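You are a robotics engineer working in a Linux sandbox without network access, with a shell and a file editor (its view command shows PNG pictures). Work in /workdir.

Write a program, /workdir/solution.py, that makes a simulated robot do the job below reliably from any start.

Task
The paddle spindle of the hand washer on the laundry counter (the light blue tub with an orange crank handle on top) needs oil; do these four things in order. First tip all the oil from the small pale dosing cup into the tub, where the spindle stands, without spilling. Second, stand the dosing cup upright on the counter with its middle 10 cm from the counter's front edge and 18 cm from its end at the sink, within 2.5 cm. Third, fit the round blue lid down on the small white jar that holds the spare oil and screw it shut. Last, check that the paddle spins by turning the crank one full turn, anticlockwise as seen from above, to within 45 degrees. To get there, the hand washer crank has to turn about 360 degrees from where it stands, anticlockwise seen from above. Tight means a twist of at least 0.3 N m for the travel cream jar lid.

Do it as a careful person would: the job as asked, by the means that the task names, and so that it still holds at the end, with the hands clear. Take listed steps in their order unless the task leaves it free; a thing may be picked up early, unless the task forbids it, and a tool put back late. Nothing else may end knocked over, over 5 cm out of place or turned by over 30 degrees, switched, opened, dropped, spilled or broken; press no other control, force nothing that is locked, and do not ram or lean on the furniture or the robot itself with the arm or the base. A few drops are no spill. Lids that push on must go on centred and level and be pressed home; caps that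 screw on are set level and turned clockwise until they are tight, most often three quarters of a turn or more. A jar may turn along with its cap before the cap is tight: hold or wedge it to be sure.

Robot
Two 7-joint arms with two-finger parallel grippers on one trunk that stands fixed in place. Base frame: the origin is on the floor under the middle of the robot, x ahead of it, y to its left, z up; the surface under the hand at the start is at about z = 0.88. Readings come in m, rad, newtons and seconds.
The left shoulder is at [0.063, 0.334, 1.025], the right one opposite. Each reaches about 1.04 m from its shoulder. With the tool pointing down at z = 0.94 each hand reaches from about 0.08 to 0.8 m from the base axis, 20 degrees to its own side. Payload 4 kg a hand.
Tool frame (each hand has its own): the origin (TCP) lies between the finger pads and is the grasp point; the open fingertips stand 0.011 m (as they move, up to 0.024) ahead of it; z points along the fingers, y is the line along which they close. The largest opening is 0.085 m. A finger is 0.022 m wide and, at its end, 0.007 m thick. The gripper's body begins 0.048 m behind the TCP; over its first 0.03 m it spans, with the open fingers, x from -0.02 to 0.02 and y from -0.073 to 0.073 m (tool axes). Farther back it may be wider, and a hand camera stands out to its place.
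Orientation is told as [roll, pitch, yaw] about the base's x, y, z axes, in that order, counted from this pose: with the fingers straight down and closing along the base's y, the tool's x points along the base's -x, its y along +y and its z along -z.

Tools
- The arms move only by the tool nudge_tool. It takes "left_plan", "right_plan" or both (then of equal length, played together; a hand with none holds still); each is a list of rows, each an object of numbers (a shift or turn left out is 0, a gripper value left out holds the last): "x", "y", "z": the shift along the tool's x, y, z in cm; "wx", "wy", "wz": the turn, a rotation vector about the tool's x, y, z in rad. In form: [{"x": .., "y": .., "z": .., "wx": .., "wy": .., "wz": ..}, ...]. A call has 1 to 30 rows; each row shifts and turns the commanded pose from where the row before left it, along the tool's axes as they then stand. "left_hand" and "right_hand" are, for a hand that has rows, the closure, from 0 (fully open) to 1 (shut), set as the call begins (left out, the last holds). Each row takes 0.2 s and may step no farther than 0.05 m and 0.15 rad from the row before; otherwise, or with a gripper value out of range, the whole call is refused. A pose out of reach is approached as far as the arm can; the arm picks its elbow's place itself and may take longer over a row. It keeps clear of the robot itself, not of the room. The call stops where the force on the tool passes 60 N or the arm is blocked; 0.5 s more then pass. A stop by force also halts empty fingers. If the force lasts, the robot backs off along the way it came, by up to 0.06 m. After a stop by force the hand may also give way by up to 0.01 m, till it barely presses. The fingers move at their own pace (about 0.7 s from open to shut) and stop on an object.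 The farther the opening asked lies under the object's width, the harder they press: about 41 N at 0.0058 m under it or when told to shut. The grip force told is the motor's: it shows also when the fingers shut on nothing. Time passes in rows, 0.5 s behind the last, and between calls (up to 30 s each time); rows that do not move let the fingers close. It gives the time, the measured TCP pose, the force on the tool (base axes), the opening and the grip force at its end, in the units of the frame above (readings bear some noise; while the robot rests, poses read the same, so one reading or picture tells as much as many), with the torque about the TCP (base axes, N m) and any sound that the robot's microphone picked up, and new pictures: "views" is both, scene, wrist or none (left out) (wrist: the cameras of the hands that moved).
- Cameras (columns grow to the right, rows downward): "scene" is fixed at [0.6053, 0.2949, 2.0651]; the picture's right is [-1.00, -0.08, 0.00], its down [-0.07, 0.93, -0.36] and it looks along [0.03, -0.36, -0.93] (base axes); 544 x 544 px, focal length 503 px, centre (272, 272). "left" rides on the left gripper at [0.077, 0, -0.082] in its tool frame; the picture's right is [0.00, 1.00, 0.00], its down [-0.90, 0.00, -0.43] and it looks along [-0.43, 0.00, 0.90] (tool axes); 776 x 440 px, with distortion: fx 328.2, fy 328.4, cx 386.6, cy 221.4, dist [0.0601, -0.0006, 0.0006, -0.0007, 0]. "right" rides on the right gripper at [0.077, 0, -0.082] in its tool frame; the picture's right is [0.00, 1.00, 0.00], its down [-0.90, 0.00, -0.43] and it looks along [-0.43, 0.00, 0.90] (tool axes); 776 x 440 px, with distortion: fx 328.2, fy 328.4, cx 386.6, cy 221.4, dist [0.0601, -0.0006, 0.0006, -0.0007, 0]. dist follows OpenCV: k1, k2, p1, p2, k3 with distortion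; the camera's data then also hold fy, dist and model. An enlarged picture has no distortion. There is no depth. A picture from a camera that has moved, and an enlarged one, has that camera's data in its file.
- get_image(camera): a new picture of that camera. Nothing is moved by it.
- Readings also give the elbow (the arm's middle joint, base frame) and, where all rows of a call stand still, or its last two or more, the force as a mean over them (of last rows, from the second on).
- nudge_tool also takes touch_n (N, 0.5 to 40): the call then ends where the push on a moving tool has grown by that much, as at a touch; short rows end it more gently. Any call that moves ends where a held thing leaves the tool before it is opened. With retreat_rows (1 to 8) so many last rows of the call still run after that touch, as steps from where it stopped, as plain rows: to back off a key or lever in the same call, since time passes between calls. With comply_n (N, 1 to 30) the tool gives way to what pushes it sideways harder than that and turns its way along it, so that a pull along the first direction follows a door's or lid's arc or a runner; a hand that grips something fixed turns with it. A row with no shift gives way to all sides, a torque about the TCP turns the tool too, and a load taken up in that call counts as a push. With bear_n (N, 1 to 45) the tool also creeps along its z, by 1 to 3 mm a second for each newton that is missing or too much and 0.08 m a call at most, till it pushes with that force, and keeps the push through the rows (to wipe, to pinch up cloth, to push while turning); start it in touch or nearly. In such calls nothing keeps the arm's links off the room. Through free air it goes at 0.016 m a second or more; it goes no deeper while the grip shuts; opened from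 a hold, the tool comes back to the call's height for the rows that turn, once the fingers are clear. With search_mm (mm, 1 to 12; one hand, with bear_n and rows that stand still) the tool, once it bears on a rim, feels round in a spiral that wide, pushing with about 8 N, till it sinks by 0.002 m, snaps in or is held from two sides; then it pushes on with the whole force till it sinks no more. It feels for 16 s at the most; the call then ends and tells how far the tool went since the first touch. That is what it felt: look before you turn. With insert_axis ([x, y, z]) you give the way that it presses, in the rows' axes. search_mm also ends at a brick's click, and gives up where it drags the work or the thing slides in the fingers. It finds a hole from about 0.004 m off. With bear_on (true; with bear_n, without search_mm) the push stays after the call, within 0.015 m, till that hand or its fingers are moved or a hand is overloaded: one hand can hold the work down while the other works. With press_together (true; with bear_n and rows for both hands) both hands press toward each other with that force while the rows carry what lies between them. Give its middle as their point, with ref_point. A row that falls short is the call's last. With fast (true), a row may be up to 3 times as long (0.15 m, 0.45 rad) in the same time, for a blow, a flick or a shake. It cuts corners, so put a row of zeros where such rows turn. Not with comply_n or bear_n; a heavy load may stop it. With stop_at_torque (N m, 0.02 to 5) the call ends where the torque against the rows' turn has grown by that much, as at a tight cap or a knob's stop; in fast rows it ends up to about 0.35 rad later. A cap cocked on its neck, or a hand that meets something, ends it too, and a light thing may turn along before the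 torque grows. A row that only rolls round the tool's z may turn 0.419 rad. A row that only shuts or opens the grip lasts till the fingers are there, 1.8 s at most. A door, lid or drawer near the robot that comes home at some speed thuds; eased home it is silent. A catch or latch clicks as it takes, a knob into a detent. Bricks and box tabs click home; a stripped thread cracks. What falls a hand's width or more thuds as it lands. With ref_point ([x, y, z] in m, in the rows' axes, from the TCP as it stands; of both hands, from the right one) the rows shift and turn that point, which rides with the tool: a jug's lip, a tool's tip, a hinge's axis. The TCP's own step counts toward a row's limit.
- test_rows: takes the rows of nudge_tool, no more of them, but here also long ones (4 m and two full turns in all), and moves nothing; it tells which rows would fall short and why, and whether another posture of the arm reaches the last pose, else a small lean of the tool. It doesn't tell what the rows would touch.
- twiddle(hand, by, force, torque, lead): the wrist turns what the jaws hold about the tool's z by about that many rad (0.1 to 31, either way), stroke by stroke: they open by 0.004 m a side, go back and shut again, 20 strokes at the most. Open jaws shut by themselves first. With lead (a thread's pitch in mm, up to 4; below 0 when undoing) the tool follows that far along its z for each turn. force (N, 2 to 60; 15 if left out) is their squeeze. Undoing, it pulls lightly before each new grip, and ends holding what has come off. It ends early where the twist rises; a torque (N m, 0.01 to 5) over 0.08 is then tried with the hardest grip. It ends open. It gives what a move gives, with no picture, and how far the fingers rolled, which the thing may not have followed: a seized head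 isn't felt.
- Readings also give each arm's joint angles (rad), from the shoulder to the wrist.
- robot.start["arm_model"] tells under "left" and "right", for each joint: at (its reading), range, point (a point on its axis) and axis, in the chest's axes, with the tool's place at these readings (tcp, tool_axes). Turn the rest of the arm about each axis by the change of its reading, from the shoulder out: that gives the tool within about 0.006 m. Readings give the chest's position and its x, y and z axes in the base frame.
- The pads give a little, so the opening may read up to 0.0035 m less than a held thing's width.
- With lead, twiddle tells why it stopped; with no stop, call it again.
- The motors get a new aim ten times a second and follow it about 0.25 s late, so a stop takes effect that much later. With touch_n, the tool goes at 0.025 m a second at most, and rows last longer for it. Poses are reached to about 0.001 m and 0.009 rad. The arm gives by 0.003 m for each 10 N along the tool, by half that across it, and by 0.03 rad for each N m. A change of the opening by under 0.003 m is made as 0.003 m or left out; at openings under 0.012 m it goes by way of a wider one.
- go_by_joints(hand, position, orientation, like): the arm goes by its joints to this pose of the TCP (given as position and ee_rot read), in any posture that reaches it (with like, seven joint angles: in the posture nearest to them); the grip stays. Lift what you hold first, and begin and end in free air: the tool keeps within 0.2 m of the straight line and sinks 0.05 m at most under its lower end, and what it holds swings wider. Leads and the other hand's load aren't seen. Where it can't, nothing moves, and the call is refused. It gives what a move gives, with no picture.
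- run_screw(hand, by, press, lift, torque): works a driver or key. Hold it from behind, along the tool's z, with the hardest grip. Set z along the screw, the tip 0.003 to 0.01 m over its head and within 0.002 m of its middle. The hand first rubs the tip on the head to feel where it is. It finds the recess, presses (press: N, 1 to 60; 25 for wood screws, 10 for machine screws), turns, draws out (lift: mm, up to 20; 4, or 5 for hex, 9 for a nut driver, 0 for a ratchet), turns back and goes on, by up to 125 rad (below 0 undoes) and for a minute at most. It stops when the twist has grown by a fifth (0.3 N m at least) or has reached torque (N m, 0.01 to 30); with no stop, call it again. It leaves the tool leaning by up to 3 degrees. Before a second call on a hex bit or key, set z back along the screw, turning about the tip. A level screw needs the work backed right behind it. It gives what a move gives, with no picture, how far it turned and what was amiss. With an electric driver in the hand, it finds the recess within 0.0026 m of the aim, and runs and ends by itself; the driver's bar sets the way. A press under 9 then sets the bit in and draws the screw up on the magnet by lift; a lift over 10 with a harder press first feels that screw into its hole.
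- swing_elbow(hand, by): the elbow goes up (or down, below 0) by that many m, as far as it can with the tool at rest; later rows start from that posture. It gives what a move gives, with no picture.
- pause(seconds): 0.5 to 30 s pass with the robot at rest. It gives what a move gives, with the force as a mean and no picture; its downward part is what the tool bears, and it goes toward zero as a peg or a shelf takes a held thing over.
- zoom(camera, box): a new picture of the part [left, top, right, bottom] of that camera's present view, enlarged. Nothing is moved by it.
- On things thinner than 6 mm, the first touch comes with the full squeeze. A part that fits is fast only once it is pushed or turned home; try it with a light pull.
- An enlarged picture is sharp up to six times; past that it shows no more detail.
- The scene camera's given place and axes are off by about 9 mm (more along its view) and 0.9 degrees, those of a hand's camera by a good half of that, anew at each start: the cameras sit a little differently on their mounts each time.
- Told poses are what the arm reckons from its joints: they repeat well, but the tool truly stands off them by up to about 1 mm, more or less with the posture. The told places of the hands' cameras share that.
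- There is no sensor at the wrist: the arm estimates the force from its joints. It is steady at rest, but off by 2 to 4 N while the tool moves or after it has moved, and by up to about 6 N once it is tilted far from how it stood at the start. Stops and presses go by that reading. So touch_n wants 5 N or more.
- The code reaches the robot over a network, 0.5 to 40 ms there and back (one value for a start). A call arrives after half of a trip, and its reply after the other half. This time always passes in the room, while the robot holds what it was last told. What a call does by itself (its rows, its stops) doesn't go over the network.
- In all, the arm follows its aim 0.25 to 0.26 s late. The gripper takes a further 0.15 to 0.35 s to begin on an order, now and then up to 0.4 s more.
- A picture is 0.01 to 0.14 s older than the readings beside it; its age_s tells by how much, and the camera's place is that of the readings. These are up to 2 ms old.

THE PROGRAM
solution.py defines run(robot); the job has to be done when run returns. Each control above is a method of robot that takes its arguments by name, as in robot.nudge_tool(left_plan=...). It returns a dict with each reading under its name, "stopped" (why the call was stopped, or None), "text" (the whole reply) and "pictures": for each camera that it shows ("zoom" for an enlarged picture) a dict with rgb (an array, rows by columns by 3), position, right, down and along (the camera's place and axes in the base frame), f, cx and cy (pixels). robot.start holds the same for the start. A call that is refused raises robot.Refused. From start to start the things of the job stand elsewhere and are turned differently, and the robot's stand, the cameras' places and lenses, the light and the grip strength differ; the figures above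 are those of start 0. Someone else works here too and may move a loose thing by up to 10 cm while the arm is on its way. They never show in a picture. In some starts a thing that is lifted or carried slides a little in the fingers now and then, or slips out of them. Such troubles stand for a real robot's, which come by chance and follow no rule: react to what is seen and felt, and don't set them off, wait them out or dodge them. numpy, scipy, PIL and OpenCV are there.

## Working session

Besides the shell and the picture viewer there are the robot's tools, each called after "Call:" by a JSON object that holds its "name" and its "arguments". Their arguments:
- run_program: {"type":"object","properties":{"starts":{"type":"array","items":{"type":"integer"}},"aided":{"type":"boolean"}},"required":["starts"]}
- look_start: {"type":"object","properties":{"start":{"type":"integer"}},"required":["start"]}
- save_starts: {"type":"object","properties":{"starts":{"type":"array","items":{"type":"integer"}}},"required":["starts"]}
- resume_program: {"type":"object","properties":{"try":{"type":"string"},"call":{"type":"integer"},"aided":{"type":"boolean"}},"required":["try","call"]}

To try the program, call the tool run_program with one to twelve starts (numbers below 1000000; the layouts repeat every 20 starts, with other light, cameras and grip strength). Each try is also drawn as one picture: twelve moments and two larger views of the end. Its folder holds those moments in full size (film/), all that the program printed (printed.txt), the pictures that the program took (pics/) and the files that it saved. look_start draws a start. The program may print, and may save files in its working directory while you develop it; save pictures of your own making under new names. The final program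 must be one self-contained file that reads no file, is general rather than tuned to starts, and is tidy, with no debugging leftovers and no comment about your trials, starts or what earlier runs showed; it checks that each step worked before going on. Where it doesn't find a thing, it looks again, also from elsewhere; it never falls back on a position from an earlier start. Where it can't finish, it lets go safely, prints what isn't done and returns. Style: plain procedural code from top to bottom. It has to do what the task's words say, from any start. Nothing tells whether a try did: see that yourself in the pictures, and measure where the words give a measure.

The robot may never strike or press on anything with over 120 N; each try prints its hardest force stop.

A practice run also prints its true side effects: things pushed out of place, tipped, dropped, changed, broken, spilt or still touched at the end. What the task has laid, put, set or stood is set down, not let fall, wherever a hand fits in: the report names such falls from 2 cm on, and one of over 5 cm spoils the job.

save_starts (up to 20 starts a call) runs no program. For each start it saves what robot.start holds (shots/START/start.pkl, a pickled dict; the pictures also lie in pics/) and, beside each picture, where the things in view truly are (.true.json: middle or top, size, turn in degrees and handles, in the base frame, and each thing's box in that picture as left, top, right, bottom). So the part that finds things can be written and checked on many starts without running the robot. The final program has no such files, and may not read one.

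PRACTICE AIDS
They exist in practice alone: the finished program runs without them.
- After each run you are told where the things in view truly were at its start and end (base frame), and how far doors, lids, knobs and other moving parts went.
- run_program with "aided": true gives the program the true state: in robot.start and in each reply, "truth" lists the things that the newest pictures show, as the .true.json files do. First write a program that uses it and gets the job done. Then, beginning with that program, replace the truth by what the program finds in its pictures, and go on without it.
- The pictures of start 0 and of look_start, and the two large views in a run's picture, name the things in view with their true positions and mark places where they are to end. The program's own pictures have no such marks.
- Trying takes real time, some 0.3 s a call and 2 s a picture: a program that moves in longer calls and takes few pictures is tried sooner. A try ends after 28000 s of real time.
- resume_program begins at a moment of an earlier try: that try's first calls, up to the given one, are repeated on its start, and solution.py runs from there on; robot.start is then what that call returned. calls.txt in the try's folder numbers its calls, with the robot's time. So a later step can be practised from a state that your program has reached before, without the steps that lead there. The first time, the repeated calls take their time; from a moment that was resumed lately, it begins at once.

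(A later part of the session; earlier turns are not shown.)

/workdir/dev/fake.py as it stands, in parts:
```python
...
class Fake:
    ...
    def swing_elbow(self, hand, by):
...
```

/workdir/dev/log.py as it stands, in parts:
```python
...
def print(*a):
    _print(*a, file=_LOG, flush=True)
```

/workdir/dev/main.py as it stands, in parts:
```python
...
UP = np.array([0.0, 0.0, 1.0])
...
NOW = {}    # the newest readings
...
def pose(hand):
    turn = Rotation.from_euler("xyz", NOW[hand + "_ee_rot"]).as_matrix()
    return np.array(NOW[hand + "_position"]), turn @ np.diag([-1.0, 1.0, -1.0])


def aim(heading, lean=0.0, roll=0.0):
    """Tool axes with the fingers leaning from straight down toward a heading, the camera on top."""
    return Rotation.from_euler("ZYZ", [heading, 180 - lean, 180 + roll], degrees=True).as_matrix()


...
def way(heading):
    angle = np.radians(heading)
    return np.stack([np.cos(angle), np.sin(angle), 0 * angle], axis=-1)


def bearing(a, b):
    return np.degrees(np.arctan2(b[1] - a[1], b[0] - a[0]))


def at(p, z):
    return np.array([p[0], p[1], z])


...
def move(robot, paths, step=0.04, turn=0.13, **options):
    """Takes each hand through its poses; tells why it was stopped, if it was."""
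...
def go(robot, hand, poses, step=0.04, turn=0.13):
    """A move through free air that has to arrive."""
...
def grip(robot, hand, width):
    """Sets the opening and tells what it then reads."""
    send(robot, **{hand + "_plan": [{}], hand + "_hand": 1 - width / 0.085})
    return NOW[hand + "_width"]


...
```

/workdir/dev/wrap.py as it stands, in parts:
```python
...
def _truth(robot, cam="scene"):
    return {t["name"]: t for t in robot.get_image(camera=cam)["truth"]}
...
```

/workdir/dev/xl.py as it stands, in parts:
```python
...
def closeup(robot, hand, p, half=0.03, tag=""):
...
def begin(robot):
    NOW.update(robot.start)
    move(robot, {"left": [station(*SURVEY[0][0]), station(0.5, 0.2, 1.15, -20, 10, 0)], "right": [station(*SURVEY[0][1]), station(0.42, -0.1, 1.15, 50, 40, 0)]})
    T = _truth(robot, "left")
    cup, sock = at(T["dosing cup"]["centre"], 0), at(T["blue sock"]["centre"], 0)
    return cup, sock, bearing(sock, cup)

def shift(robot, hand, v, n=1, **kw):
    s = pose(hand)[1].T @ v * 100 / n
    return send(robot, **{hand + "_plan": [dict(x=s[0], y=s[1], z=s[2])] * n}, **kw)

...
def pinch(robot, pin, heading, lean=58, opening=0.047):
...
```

```bash
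cd /workdir/dev; cat > x7b.py <<'EOF'

def brief(robot, tag):
    T = _truth(robot, "right"); s, c = T.get("blue sock", {}), T.get("dosing cup", {})
    print(tag, NOW["left_ft_force"], c.get("centre", [0] * 3)[2], c.get("tilt"), s.get("top_z"))

def experiment(robot):
    cup, sock, h = begin(robot)
    g, R = cup + 0.913 * UP, aim(h - 90, 45)
    go(robot, "left", [(g + 0.1 * UP, R), (g, R)], step=0.02)
    grip(robot, "left", 0)
    pin = cup - 0.062 * way(h) + 0.01 * way(h + 90)
    Rr = aim(h + 75, 65); tip = at(pin, 0.896) - 0.022 * Rr[:, 2]
    grip(robot, "right", 0)
    go(robot, "right", [(tip + 0.1 * UP - 0.05 * way(h + 75), Rr)])
    NOW.update(robot.swing_elbow(hand="right", by=0.2))
    go(robot, "right", [(tip + 0.01 * UP, Rr)], step=0.02)
    move(robot, {"right": [(tip - 0.015 * UP, Rr)]}, step=0.002, touch_n=8)
    shift(robot, "right", -0.006 * UP, 2); print(NOW["right_ft_force"], NOW["left_finger_force"])
    f0 = np.array(NOW["left_ft_force"])
    move(robot, {"left": [(g + 0.025 * UP - 0.005 * way(h), R), (g + 0.042 * UP - 0.025 * way(h), R)]}, step=0.008)
    trace = []
    for k in range(16):
        shift(robot, "left", -0.007 * way(h), 2)
        f = NOW["left_ft_force"] - f0
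        trace.append(f"{f @ way(h):.0f}/{f @ way(h + 90):.0f}/{f[2]:.0f}")
        if np.linalg.norm(f) > 30 or NOW["stopped"]: break
    print(" ".join(trace)); brief(robot, "end")
EOF
cat main.py xl.py x7b.py wrap.py > ../solution.py
```

```text
(no output)
```

Call:
{"name": "run_program", "arguments": {"starts": [35,29], "aided": true}}

```text
start 35: the program ran to its end; ended at 38 s after 28 calls; force stops 0; side effects: dose cup is still touched; sock blue is still touched; picture: runs/049_start35/film.png
truly, at the start (base frame, m): dosing cup middle [0.499, 0.162, 0.909], turned -49.0 degrees; hand washer middle [0.665, -0.163, 0.98], turned 166.0 degrees; laundry counter top [0.428, 0.43, 0.88], turned -90.0 degrees; travel cream jar middle [0.304, 0.348, 0.903], turned -17.0 degrees; hand washer crank middle [0.672, -0.137, 1.028], turned to 0.0 degrees (shut 0.0, open 360.0); scouring sponge middle [0.4, -0.27, 0.896]; blue sock middle [0.428, 0.135, 0.883], its own corners [[0.477, 0.21, 0.883], [0.419, 0.234, 0.883], [0.35, 0.068, 0.883], [0.407, 0.021, 0.883]], 100% lying open
truly, at the end (base frame, m): dosing cup middle [0.385, 0.129, 0.946], turned -51.0 degrees; hand washer middle [0.665, -0.163, 0.98], turned 166.0 degrees; laundry counter top [0.428, 0.43, 0.88], turned -90.0 degrees; travel cream jar middle [0.304, 0.348, 0.903], turned -17.0 degrees; hand washer crank middle [0.672, -0.137, 1.028], turned to 0.0 degrees (shut 0.0, open 360.0); blue sock middle [0.413, 0.127, 0.891], its own corners [[0.386, 0.145, 0.895], [0.384, 0.207, 0.889], [0.368, 0.053, 0.883], [0.437, 0.028, 0.883]], 73% lying open; travel cream jar lid middle [0.58, 0.11, 0.886], turned 90.0 degrees; laundry soap bar middle [0.66, 0.22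, 0.893], turned 90.0 degrees; red sock middle [0.536, 0.354, 0.883], its own corners [[0.557, 0.442, 0.883], [0.494, 0.444, 0.883], [0.486, 0.265, 0.883], [0.555, 0.239, 0.883]], 100% lying open; scrubbing brush middle [0.78, 0.217, 0.922], turned 95.0 degrees; scouring sponge middle [0.4, -0.27, 0.896]; mould remover spray middle [0.83, 0.05, 1.015], turned -180.0 degrees
truly, parts that move: hand washer crank turns from 0 (shut) to 360 (open) degrees: 0 at the start, 0 to 0 on the way, 0 at the end; top middle laundry counter drawer slides from 0 (shut) to 380 (open) mm: 0 at the start, 0 to 0 on the way, 0 at the end
[1.1, -5.3, 9.4] 24.6
-1/2/-2 -1/2/-1 -1/2/-1 -1/4/-1 1/2/-0 1/3/2 1/4/-0 3/3/-1 6/6/-1 8/4/-6 7/3/-6 11/3/-7 13/4/-8 16/4/-10 20/5/-12 21/5/-12
end [20.0, 11.5, -13.2] 0.946 11 0.925

start 29: the program ran to its end; ended at 39 s after 28 calls; force stops 0; side effects: dose cup is still touched; sock blue is still touched; picture: runs/049_start29/film.png
truly, at the start (base frame, m): dosing cup middle [0.502, 0.068, 0.911], turned -159.0 degrees; hand washer middle [0.636, -0.259, 0.98], turned 92.0 degrees; laundry counter top [0.428, 0.38, 0.88], turned -90.0 degrees; travel cream jar middle [0.392, 0.233, 0.903], turned 114.0 degrees; hand washer crank middle [0.663, -0.258, 1.028], turned to -0.0 degrees (shut 0.0, open 360.0); blue sock middle [0.429, 0.085, 0.883], its own corners [[0.478, 0.159, 0.883], [0.42, 0.182, 0.883], [0.352, 0.019, 0.883], [0.409, -0.028, 0.883]], 100% lying open; scouring sponge middle [0.4, -0.32, 0.896]; travel cream jar lid middle [0.58, 0.06, 0.886], turned 90.0 degrees; red sock middle [0.536, 0.304, 0.883], its own corners [[0.557, 0.392, 0.883], [0.494, 0.394, 0.883], [0.486, 0.215, 0.883],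 [0.555, 0.189, 0.883]], 100% lying open
truly, at the end (base frame, m): dosing cup middle [0.37, 0.098, 0.948], turned -152.0 degrees; hand washer middle [0.636, -0.259, 0.98], turned 92.0 degrees; laundry counter top [0.428, 0.38, 0.88], turned -90.0 degrees; travel cream jar middle [0.392, 0.233, 0.903], turned 114.0 degrees; hand washer crank middle [0.663, -0.258, 1.028], turned to -0.0 degrees (shut 0.0, open 360.0); blue sock middle [0.435, 0.081, 0.883], its own corners [[0.462, 0.166, 0.883], [0.399, 0.172, 0.883], [0.377, 0.001, 0.883], [0.444, -0.032, 0.883]], 100% lying open; travel cream jar lid middle [0.58, 0.06, 0.886], turned 90.0 degrees; laundry soap bar middle [0.66, 0.17, 0.893], turned 90.0 degrees; red sock middle [0.536, 0.304, 0.883], its own corners [[0.557, 0.392, 0.883], [0.494, 0.394, 0.883], [0.486, 0.215, 0.883], [0.555, 0.189, 0.883]], 100% lying open; scrubbing brush middle [0.78, 0.167, 0.922], turned 95.0 degrees; scouring sponge middle [0.4, -0.32, 0.896]; mould remover spray middle [0.83, 0.0, 1.015], turned -180.0 degrees
truly, parts that move: hand washer crank turns from 0 (shut) to 360 (open) degrees: -0 at the start, -0 to -0 on the way, -0 at the end; top middle laundry counter drawer slides from 0 (shut) to 380 (open) mm: 0 at the start, 0 to 0 on the way, 0 at the end
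[-0.8, -3.5, 11.4] 26.2
3/2/-8 3/2/-8 3/0/-7 2/1/-4 1/-0/-6 -0/-1/-5 1/-1/-7 4/-0/-8 8/0/-10 10/2/-9 15/3/-8 18/4/-7 12/1/-2 -1/-1/-4 0/-1/-3 1/-0/-4
end [0.3, -1.7, -0.3] 0.948 6 0.885
```

```bash
cd /workdir/dev; cat >> xl.py <<'EOF'

def brief(robot, tag):
    T = _truth(robot, "right"); s, c = T.get("blue sock", {}), T.get("dosing cup", {})
    print(tag, NOW["left_ft_force"], c.get("centre", [0] * 3)[2], c.get("tilt"), s.get("top_z"))

def inside(robot, tag):
    p, R = pose("left")
    closeup(robot, "left", p - 0.03 * (R @ aim(0, 45).T @ UP), 0.03, tag + " " + str(np.round(NOW["left_ft_force"]).astype(int)))
EOF
cat > x9.py <<'EOF'

def experiment(robot):
    NOW.update(robot.start)
    p, R = pose("left")
    h = bearing((0, 0), R[:, 2]) + 90
    inside(robot, "start")
    shift(robot, "left", 0.02 * UP - 0.005 * way(h), 4); inside(robot, "up2")
    shift(robot, "left", 0.02 * UP - 0.02 * way(h), 4); inside(robot, "up4")
    shift(robot, "left", 0.005 * UP - 0.04 * way(h), 8); inside(robot, "over")
    for k in range(4):
        shift(robot, "left", -0.017 * way(h), 4); inside(robot, f"on{k}")
    brief(robot, "end")
EOF
cat main.py xl.py x9.py wrap.py > ../solution.py
```

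```text
(no output)
```

Call:
{"name": "resume_program", "arguments": {"try": "043_start29", "call": 29, "aided": true}}

```text
start 29: the program ran to its end; ended at 76 s after 24 calls; force stops 0; side effects: dose cup is still touched; sock blue is still touched; picture: runs/050_start29/film.png
truly, at the start (base frame, m): dosing cup middle [0.502, 0.068, 0.911], turned -159.0 degrees; hand washer middle [0.636, -0.259, 0.98], turned 92.0 degrees; laundry counter top [0.428, 0.38, 0.88], turned -90.0 degrees; travel cream jar middle [0.392, 0.233, 0.903], turned 114.0 degrees; hand washer crank middle [0.663, -0.258, 1.028], turned to -0.0 degrees (shut 0.0, open 360.0); blue sock middle [0.429, 0.085, 0.883], its own corners [[0.478, 0.159, 0.883], [0.42, 0.182, 0.883], [0.352, 0.019, 0.883], [0.409, -0.028, 0.883]], 100% lying open; scouring sponge middle [0.4, -0.32, 0.896]; travel cream jar lid middle [0.58, 0.06, 0.886], turned 90.0 degrees; red sock middle [0.536, 0.304, 0.883], its own corners [[0.557, 0.392, 0.883], [0.494, 0.394, 0.883], [0.486, 0.215, 0.883], [0.555, 0.189, 0.883]], 100% lying open
truly, at the end (base frame, m): dosing cup middle [0.391, 0.092, 0.94], turned -170.0 degrees; hand washer middle [0.636, -0.259, 0.98], turned 92.0 degrees; laundry counter top [0.428, 0.38, 0.88], turned -90.0 degrees; travel cream jar middle [0.392, 0.233, 0.903], turned 114.0 degrees; hand washer crank middle [0.663, -0.258, 1.028], turned to -0.0 degrees (shut 0.0, open 360.0); blue sock middle [0.428, 0.091, 0.89], its own corners [[0.449, 0.165, 0.908], [0.42, 0.187, 0.883], [0.377, 0.006, 0.883], [0.445, -0.019, 0.892]], 69% lying open; travel cream jar lid middle [0.58, 0.06, 0.886], turned 90.0 degrees; laundry soap bar middle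 [0.66, 0.17, 0.893], turned 90.0 degrees; red sock middle [0.536, 0.304, 0.883], its own corners [[0.557, 0.392, 0.883], [0.494, 0.394, 0.883], [0.486, 0.215, 0.883], [0.555, 0.189, 0.883]], 100% lying open; scrubbing brush middle [0.78, 0.167, 0.922], turned 95.0 degrees; scouring sponge middle [0.4, -0.32, 0.896]; mould remover spray middle [0.83, 0.0, 1.015], turned -180.0 degrees
truly, parts that move: hand washer crank turns from 0 (shut) to 360 (open) degrees: -0 at the start, -0 to -0 on the way, -0 at the end
end [22.0, -4.2, -12.6] 0.94 7 0.926
```

Call:
{"name": "resume_program", "arguments": {"try": "040_start35", "call": 29, "aided": true}}

```text
start 35: the program ran to its end; ended at 73 s after 24 calls; force stops 0; side effects: dose cup is still touched; sock blue is still touched; picture: runs/051_start35/film.png
truly, at the start (base frame, m): dosing cup middle [0.499, 0.162, 0.909], turned -49.0 degrees; hand washer middle [0.665, -0.163, 0.98], turned 166.0 degrees; laundry counter top [0.428, 0.43, 0.88], turned -90.0 degrees; travel cream jar middle [0.304, 0.348, 0.903], turned -17.0 degrees; hand washer crank middle [0.672, -0.137, 1.028], turned to 0.0 degrees (shut 0.0, open 360.0); scouring sponge middle [0.4, -0.27, 0.896]; blue sock middle [0.428, 0.135, 0.883], its own corners [[0.477, 0.21, 0.883], [0.419, 0.234, 0.883], [0.35, 0.068, 0.883], [0.407, 0.021, 0.883]], 100% lying open
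truly, at the end (base frame, m): dosing cup middle [0.391, 0.186, 0.943], turned -52.0 degrees; hand washer middle [0.665, -0.163, 0.98], turned 166.0 degrees; travel cream jar middle [0.304, 0.348, 0.903], turned -17.0 degrees; hand washer crank middle [0.672, -0.137, 1.028], turned to 0.0 degrees (shut 0.0, open 360.0); blue sock middle [0.418, 0.146, 0.892], its own corners [[0.422, 0.218, 0.916], [0.39, 0.233, 0.883], [0.377, 0.056, 0.883], [0.446, 0.042, 0.901]], 69% lying open; travel cream jar lid middle [0.58, 0.11, 0.886], turned 90.0 degrees; red sock middle [0.536, 0.354, 0.883], its own corners [[0.557, 0.442, 0.883], [0.494, 0.444, 0.883], [0.486, 0.265, 0.883], [0.555, 0.239, 0.883]], 100% lying open; laundry soap bar middle [0.66, 0.22, 0.893], turned 90.0 degrees; top middle laundry counter drawer middle [0.447, 0.43, 0.671], slid to 0.0 (shut 0.0, open 0.38); scrubbing brush middle [0.78, 0.217, 0.922], turned 95.0 degrees; green flannel middle [0.437, 0.603, 0.883], its own corners [[0.574, 0.461, 0.886], [0.581, 0.721, 0.888], [0.317, 0.735, 0.883], [0.309, 0.475, 0.883]], 100% lying open; mould remover spray middle [0.83, 0.05, 1.015], turned -180.0 degrees; scouring sponge middle [0.4, -0.27, 0.896]
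truly, parts that move: hand washer crank turns from 0 (shut) to 360 (open) degrees: 0 at the start, 0 to 0 on the way, 0 at the end; top middle laundry counter drawer slides from 0 (shut) to 380 (open) mm: 0 at the start, 0 to 0 on the way, 0 at the end
end [23.2, -4.7, -15.7] 0.943 8 0.925
```

```bash
cd /workdir/runs; python -c "
import cv2,numpy as np,glob
a=[cv2.imread(f) for f in sorted(glob.glob('05[01]*/close.png'))]
cv2.imwrite('/tmp/m.png', cv2.resize(np.vstack(a),None,fx=0.75,fy=0.75,interpolation=cv2.INTER_AREA))"
```

```text
(no output)
```

View /tmp/m.png

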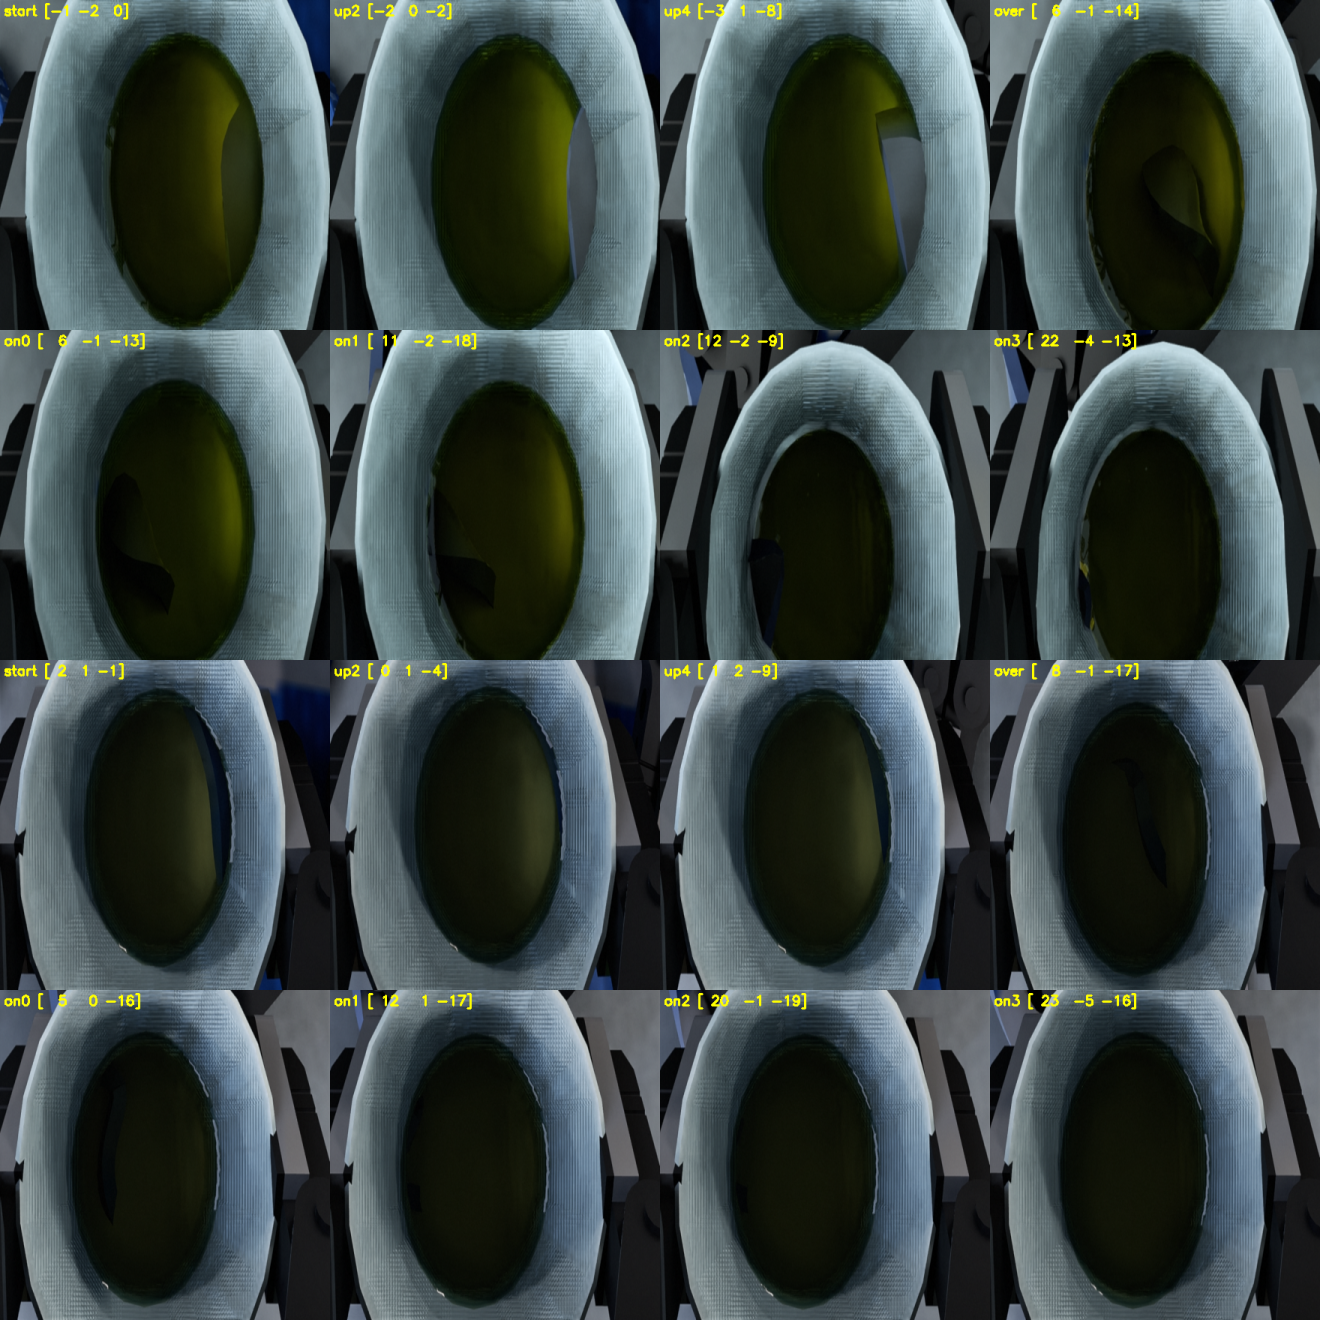

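```bash
cd /workdir/dev; cat > x9.py <<'EOF'

def experiment(robot):
    NOW.update(robot.start)
    p, R = pose("left")
    h = bearing((0, 0), R[:, 2]) + 90
    f0 = np.array(NOW["left_ft_force"])
    shift(robot, "left", 0.02 * UP - 0.005 * way(h), 4)
    shift(robot, "left", 0.018 * UP - 0.02 * way(h), 4)
    sense, trace, turns = -1, [], 0
    for k in range(60):
        f = NOW["left_ft_force"] - f0
        d = pose("left")[0] - p
        trace.append(f"{-d @ way(h) * 1000:.0f},{d[2] * 1000:.0f}:{f @ way(h):.0f}/{f[2]:.0f}")
        if d[2] > 0.075: break
        if -sense * (f @ way(h)) > 22: sense = -sense; turns += 1; trace.append("|"); inside(robot, "turn")
        if turns > 3: break
        shift(robot, "left", 0.008 * sense * way(h) + np.clip((13 + f[2]) * 0.0004, -0.003, 0.004) * UP, 2)
    print(" ".join(trace)); brief(robot, "end")
EOF
cat main.py xl.py x9.py wrap.py > ../solution.py
```

```text
(no output)
```

Call:
{"name": "resume_program", "arguments": {"try": "043_start29", "call": 29, "aided": true}}

```text
start 29: the program ran to its end; ended at 112 s after 52 calls; force stops 0; side effects: spilled 5 ml, which were soaked up; sock blue was pushed out of place; dose cup is still touched; picture: runs/052_start29/film.png
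truly, at the start (base frame, m): dosing cup middle [0.502, 0.068, 0.911], turned -159.0 degrees; hand washer middle [0.636, -0.259, 0.98], turned 92.0 degrees; laundry counter top [0.428, 0.38, 0.88], turned -90.0 degrees; travel cream jar middle [0.392, 0.233, 0.903], turned 114.0 degrees; hand washer crank middle [0.663, -0.258, 1.028], turned to -0.0 degrees (shut 0.0, open 360.0); blue sock middle [0.429, 0.085, 0.883], its own corners [[0.478, 0.159, 0.883], [0.42, 0.182, 0.883], [0.352, 0.019, 0.883], [0.409, -0.028, 0.883]], 100% lying open; scouring sponge middle [0.4, -0.32, 0.896]; travel cream jar lid middle [0.58, 0.06, 0.886], turned 90.0 degrees; red sock middle [0.536, 0.304, 0.883], its own corners [[0.557, 0.392, 0.883], [0.494, 0.394, 0.883], [0.486, 0.215, 0.883], [0.555, 0.189, 0.883]], 100% lying open
truly, at the end (base frame, m): dosing cup middle [0.629, 0.054, 0.981], turned -170.0 degrees; hand washer middle [0.636, -0.259, 0.98], turned 92.0 degrees; laundry counter top [0.428, 0.38, 0.88], turned -90.0 degrees; travel cream jar middle [0.392, 0.233, 0.903], turned 114.0 degrees; hand washer crank middle [0.663, -0.258, 1.028], turned to -0.0 degrees (shut 0.0, open 360.0); blue sock middle [0.581, 0.07, 0.904], its own corners [[0.633, 0.115, 0.893], [0.578, 0.142, 0.883], [0.512, 0.027, 0.883], [0.572, -0.017, 0.883]], 75% lying open; travel cream jar lid middle [0.58, 0.06, 0.886], turned 90.0 degrees; laundry soap bar middle [0.66, 0.17, 0.893], turned 90.0 degrees; scrubbing brush middle [0.78, 0.167, 0.922], turned 95.0 degrees; mould remover spray middle [0.83, 0.0, 1.015], turned -180.0 degrees; red sock middle [0.536, 0.304, 0.883], its own corners [[0.557, 0.392, 0.883], [0.494, 0.394, 0.883], [0.486, 0.215, 0.883], [0.555, 0.189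, 0.883]], 100% lying open; scouring sponge middle [0.4, -0.32, 0.896]; canvas shoe middle [0.7, 0.48, 0.943], turned 98.0 degrees
truly, parts that move: hand washer crank turns from 0 (shut) to 360 (open) degrees: -0 at the start, -0 to -0 on the way, -0 at the end
24,36:-0/-8 32,38:1/-9 40,39:3/-11 47,40:5/-12 55,40:8/-12 63,41:7/-12 71,41:7/-11 78,41:7/-12 85,42:8/-13 91,41:11/-16 97,40:13/-15 105,39:14/-15 110,39:21/-16 114,37:21/-14 117,35:23/-14 | 115,37:20/-16 112,37:15/-13 108,38:9/-9 102,40:5/-6 95,42:4/-9 88,42:2/-10 81,43:1/-10 73,45:-0/-9 65,46:-2/-10 58,46:-2/-11 51,47:-3/-11 43,47:-4/-13 35,46:-5/-13 28,46:-6/-13 20,46:-7/-14 12,45:-7/-15 5,44:-10/-15 -1,42:-11/-15 -7,41:-15/-16 -14,39:-17/-17 -23,41:-13/-11 -29,40:-19/-14 -35,38:-20/-14 -44,39:-18/-10 -52,41:-21/-10 -71,49:-2/1 -79,55:2/-1 -87,59:-0/0 -95,63:0/-1 -103,67:1/1 -112,70:3/1 -119,74:0/2 -128,79:2/2
end [0.4, 0.1, 1.5] 0.981 6 0.964
```

Call:
{"name": "resume_program", "arguments": {"try": "040_start35", "call": 29, "aided": true}}

```text
start 35: the program ran to its end; ended at 104 s after 47 calls; force stops 0; side effects: sock blue is still touched; picture: runs/053_start35/film.png
truly, at the start (base frame, m): dosing cup middle [0.499, 0.162, 0.909], turned -49.0 degrees; hand washer middle [0.665, -0.163, 0.98], turned 166.0 degrees; laundry counter top [0.428, 0.43, 0.88], turned -90.0 degrees; travel cream jar middle [0.304, 0.348, 0.903], turned -17.0 degrees; hand washer crank middle [0.672, -0.137, 1.028], turned to 0.0 degrees (shut 0.0, open 360.0); scouring sponge middle [0.4, -0.27, 0.896]; blue sock middle [0.428, 0.135, 0.883], its own corners [[0.477, 0.21, 0.883], [0.419, 0.234, 0.883], [0.35, 0.068, 0.883], [0.407, 0.021, 0.883]], 100% lying open
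truly, at the end (base frame, m): dosing cup middle [0.507, 0.166, 0.91], turned -39.0 degrees; hand washer middle [0.665, -0.163, 0.98], turned 166.0 degrees; laundry counter top [0.428, 0.43, 0.88], turned -90.0 degrees; travel cream jar middle [0.304, 0.348, 0.903], turned -17.0 degrees; hand washer crank middle [0.672, -0.137, 1.028], turned to 0.0 degrees (shut 0.0, open 360.0); blue sock middle [0.444, 0.14, 0.884], its own corners [[0.496, 0.201, 0.891], [0.446, 0.235, 0.883], [0.368, 0.069, 0.883], [0.43, 0.029, 0.883]], 100% lying open; travel cream jar lid middle [0.58, 0.11, 0.886], turned 90.0 degrees; laundry soap bar middle [0.66, 0.22, 0.893], turned 90.0 degrees; scrubbing brush middle [0.78, 0.217, 0.922], turned 95.0 degrees; red sock middle [0.536, 0.354, 0.883], its own corners [[0.557, 0.442, 0.883], [0.494, 0.444, 0.883], [0.486, 0.265, 0.883], [0.555, 0.239, 0.883]], 100% lying open; mould remover spray middle [0.83, 0.05, 1.015], turned -180.0 degrees; top middle laundry counter drawer middle [0.447, 0.43, 0.671], slid to 0.0 (shut 0.0, open 0.38); canvas shoe middle [0.7, 0.53, 0.943], turned 98.0 degrees; scouring sponge middle [0.4, -0.27, 0.896]; green flannel middle [0.437, 0.603, 0.883], its own corners [[0.574, 0.461, 0.886], [0.581, 0.721, 0.888], [0.317, 0.735, 0.883], [0.309, 0.475, 0.883]], 100% lying open
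truly, parts that move: hand washer crank turns from 0 (shut) to 360 (open) degrees: 0 at the start, 0 to 0 on the way, 0 at the end; top middle laundry counter drawer slides from 0 (shut) to 380 (open) mm: 0 at the start, 0 to 0 on the way, 0 at the end
25,36:-0/-7 32,38:1/-10 40,39:2/-11 47,40:6/-13 56,39:2/-14 64,39:3/-13 73,39:0/-9 79,39:3/-12 85,39:9/-16 92,39:10/-14 98,38:16/-15 104,38:19/-16 109,36:20/-15 113,34:23/-13 | 110,36:17/-14 107,37:10/-11 102,38:7/-8 96,39:1/-8 88,41:-1/-10 81,42:-1/-10 74,43:-4/-11 66,43:-5/-12 59,43:-6/-12 51,44:-4/-14 42,44:-6/-12 35,44:-5/-12 27,44:-7/-14 20,44:-8/-15 13,42:-12/-14 6,41:-13/-16 -4,43:-7/-8 -9,43:-13/-12 -15,41:-17/-14 -23,42:-19/-15 -29,40:-22/-15 -48,49:-2/1 -56,53:0/-1 -64,56:-1/0 -71,61:-1/-0 -79,64:-2/1 -87,69:-1/0 -96,73:-2/-2 -104,77:-1/1
end [0.6, -0.9, 0.0] 0.91 8 0.896
```

```bash
cd /workdir/dev; cat > x11.py <<'EOF'

def experiment(robot):
    cup, sock, h = begin(robot)
    h = min(h, 10)
    g, R = cup + 0.915 * UP, aim(h, 0)
    go(robot, "left", [(g + 0.1 * UP, R), (g, R)], step=0.02)
    grip(robot, "left", 0)
    shift(robot, "left", -0.004 * UP, 2)
    pin = cup - 0.062 * way(h)
    pinch(robot, pin, h + 15)
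    print("w", NOW["right_width"], NOW["right_finger_force"], NOW["left_ft_force"])
    closeup(robot, "left", at(cup, 0.89), 0.03, "pinched")
    f0 = np.array(NOW["right_ft_force"])
    shift(robot, "right", 0.022 * UP + 0.008 * way(h), 4)
    trace = []
    for k in range(14):
        shift(robot, "right", 0.004 * UP - 0.0015 * way(h), 1)
        f = NOW["right_ft_force"] - f0
        trace.append(f"{f @ way(h):.0f}/{f[2]:.0f}")
        if k % 4 == 1: closeup(robot, "right", at(cup, 0.90), 0.04, trace[-1])
        if np.linalg.norm(f) > 30 or NOW["stopped"]: break
    print(" ".join(trace)); brief(robot, "end")
EOF
cat main.py xl.py x11.py wrap.py > ../solution.py
```

```text
(no output)
```

Call:
{"name": "run_program", "arguments": {"starts": [35,29], "aided": true}}

```text
start 35: the program ran to its end; ended at 37 s after 38 calls; force stops 0; side effects: dose cup tipped; sock blue was pushed out of place; dose cup is still touched; sock blue is still touched; picture: runs/054_start35/film.png
truly, at the start (base frame, m): dosing cup middle [0.499, 0.162, 0.909], turned -49.0 degrees; hand washer middle [0.665, -0.163, 0.98], turned 166.0 degrees; laundry counter top [0.428, 0.43, 0.88], turned -90.0 degrees; travel cream jar middle [0.304, 0.348, 0.903], turned -17.0 degrees; hand washer crank middle [0.672, -0.137, 1.028], turned to 0.0 degrees (shut 0.0, open 360.0); scouring sponge middle [0.4, -0.27, 0.896]; blue sock middle [0.428, 0.135, 0.883], its own corners [[0.477, 0.21, 0.883], [0.419, 0.234, 0.883], [0.35, 0.068, 0.883], [0.407, 0.021, 0.883]], 100% lying open
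truly, at the end (base frame, m): dosing cup middle [0.483, 0.158, 0.921], turned -61.0 degrees; hand washer middle [0.665, -0.163, 0.98], turned 166.0 degrees; laundry counter top [0.428, 0.43, 0.88], turned -90.0 degrees; travel cream jar middle [0.304, 0.348, 0.903], turned -17.0 degrees; hand washer crank middle [0.672, -0.137, 1.028], turned to 0.0 degrees (shut 0.0, open 360.0); blue sock middle [0.407, 0.142, 0.93], its own corners [[0.441, 0.199, 0.919], [0.415, 0.152, 0.894], [0.324, 0.117, 0.93], [0.37, 0.091, 0.883]], 39% lying open; travel cream jar lid middle [0.58, 0.11, 0.886], turned 90.0 degrees; laundry soap bar middle [0.66, 0.22, 0.893], turned 90.0 degrees; red sock middle [0.536, 0.354, 0.883], its own corners [[0.557, 0.442, 0.883], [0.494, 0.444, 0.883], [0.486, 0.265, 0.883], [0.555, 0.239, 0.883]], 100% lying open; scrubbing brush middle [0.78, 0.217, 0.922], turned 95.0 degrees; mould remover spray middle [0.83, 0.05, 1.015], turned -180.0 degrees; top middle laundry counter drawer middle [0.447, 0.43, 0.671], slid to 0.0 (shut 0.0, open 0.38); scouring sponge middle [0.4, -0.27, 0.896]; canvas shoe middle [0.7, 0.53, 0.943], turned 98.0 degrees; green flannel middle [0.437, 0.603, 0.883], its own corners [[0.574, 0.461, 0.886], [0.581, 0.721, 0.888], [0.317, 0.735, 0.883], [0.309, 0.475, 0.883]], 100% lying open
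truly, parts that move: hand washer crank turns from 0 (shut) to 360 (open) degrees: 0 at the start, 0 to 0 on the way, 0 at the end; top middle laundry counter drawer slides from 0 (shut) to 380 (open) mm: 0 at the start, 0 to 0 on the way, 0 at the end
w 0.0048 15.2 [-0.7, 0.8, 2.7]
0/-8 1/-7 0/-7 1/-8 1/-8 0/-8 1/-6 2/-7 2/-7 2/-8 0/-7 -1/-7 -2/-8 -0/-8
end [0.9, 1.5, 4.6] 0.921 57 0.977

start 29: the program ran to its end; ended at 42 s after 38 calls; force stops 0; side effects: dose cup tipped; spilled 12 ml or g; sock blue was pushed out of place; dose cup is still touched; sock blue is still touched; something was spilt; picture: runs/054_start29/film.png
truly, at the start (base frame, m): dosing cup middle [0.502, 0.068, 0.911], turned -159.0 degrees; hand washer middle [0.636, -0.259, 0.98], turned 92.0 degrees; laundry counter top [0.428, 0.38, 0.88], turned -90.0 degrees; travel cream jar middle [0.392, 0.233, 0.903], turned 114.0 degrees; hand washer crank middle [0.663, -0.258, 1.028], turned to -0.0 degrees (shut 0.0, open 360.0); blue sock middle [0.429, 0.085, 0.883], its own corners [[0.478, 0.159, 0.883], [0.42, 0.182, 0.883], [0.352, 0.019, 0.883], [0.409, -0.028, 0.883]], 100% lying open; scouring sponge middle [0.4, -0.32, 0.896]; travel cream jar lid middle [0.58, 0.06, 0.886], turned 90.0 degrees; red sock middle [0.536, 0.304, 0.883], its own corners [[0.557, 0.392, 0.883], [0.494, 0.394, 0.883], [0.486, 0.215, 0.883], [0.555, 0.189, 0.883]], 100% lying open
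truly, at the end (base frame, m): dosing cup middle [0.498, 0.067, 0.926], turned -113.0 degrees; hand washer middle [0.636, -0.259, 0.98], turned 92.0 degrees; laundry counter top [0.428, 0.38, 0.88], turned -90.0 degrees; travel cream jar middle [0.392, 0.233, 0.903], turned 114.0 degrees; hand washer crank middle [0.663, -0.258, 1.028], turned to -0.0 degrees (shut 0.0, open 360.0); blue sock middle [0.415, 0.083, 0.928], its own corners [[0.446, 0.12, 0.9], [0.395, 0.086, 0.885], [0.342, 0.081, 0.921], [0.39, 0.042, 0.883]], 40% lying open; travel cream jar lid middle [0.58, 0.06, 0.886], turned 90.0 degrees; laundry soap bar middle [0.66, 0.17, 0.893], turned 90.0 degrees; red sock middle [0.536, 0.304, 0.883], its own corners [[0.557, 0.392, 0.883], [0.494, 0.394, 0.883], [0.486, 0.215, 0.883], [0.555, 0.189, 0.883]], 100% lying open; scrubbing brush middle [0.78, 0.167, 0.922], turned 95.0 degrees; mould remover spray middle [0.83, 0.0, 1.015], turned -180.0 degrees; scouring sponge middle [0.4, -0.32, 0.896]
truly, parts that move: hand washer crank turns from 0 (shut) to 360 (open) degrees: -0 at the start, -0 to -0 on the way, -0 at the end; top middle laundry counter drawer slides from 0 (shut) to 380 (open) mm: 0 at the start, 0 to 0 on the way, 0 at the end
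w 0.0046 28.2 [1.0, -2.1, 2.2]
2/-8 -0/-7 0/-8 2/-10 2/-10 1/-10 2/-8 2/-8 1/-8 2/-10 3/-9 5/-11 4/-11 6/-11
end [-5.4, -0.8, 4.9] 0.926 81 0.979
```

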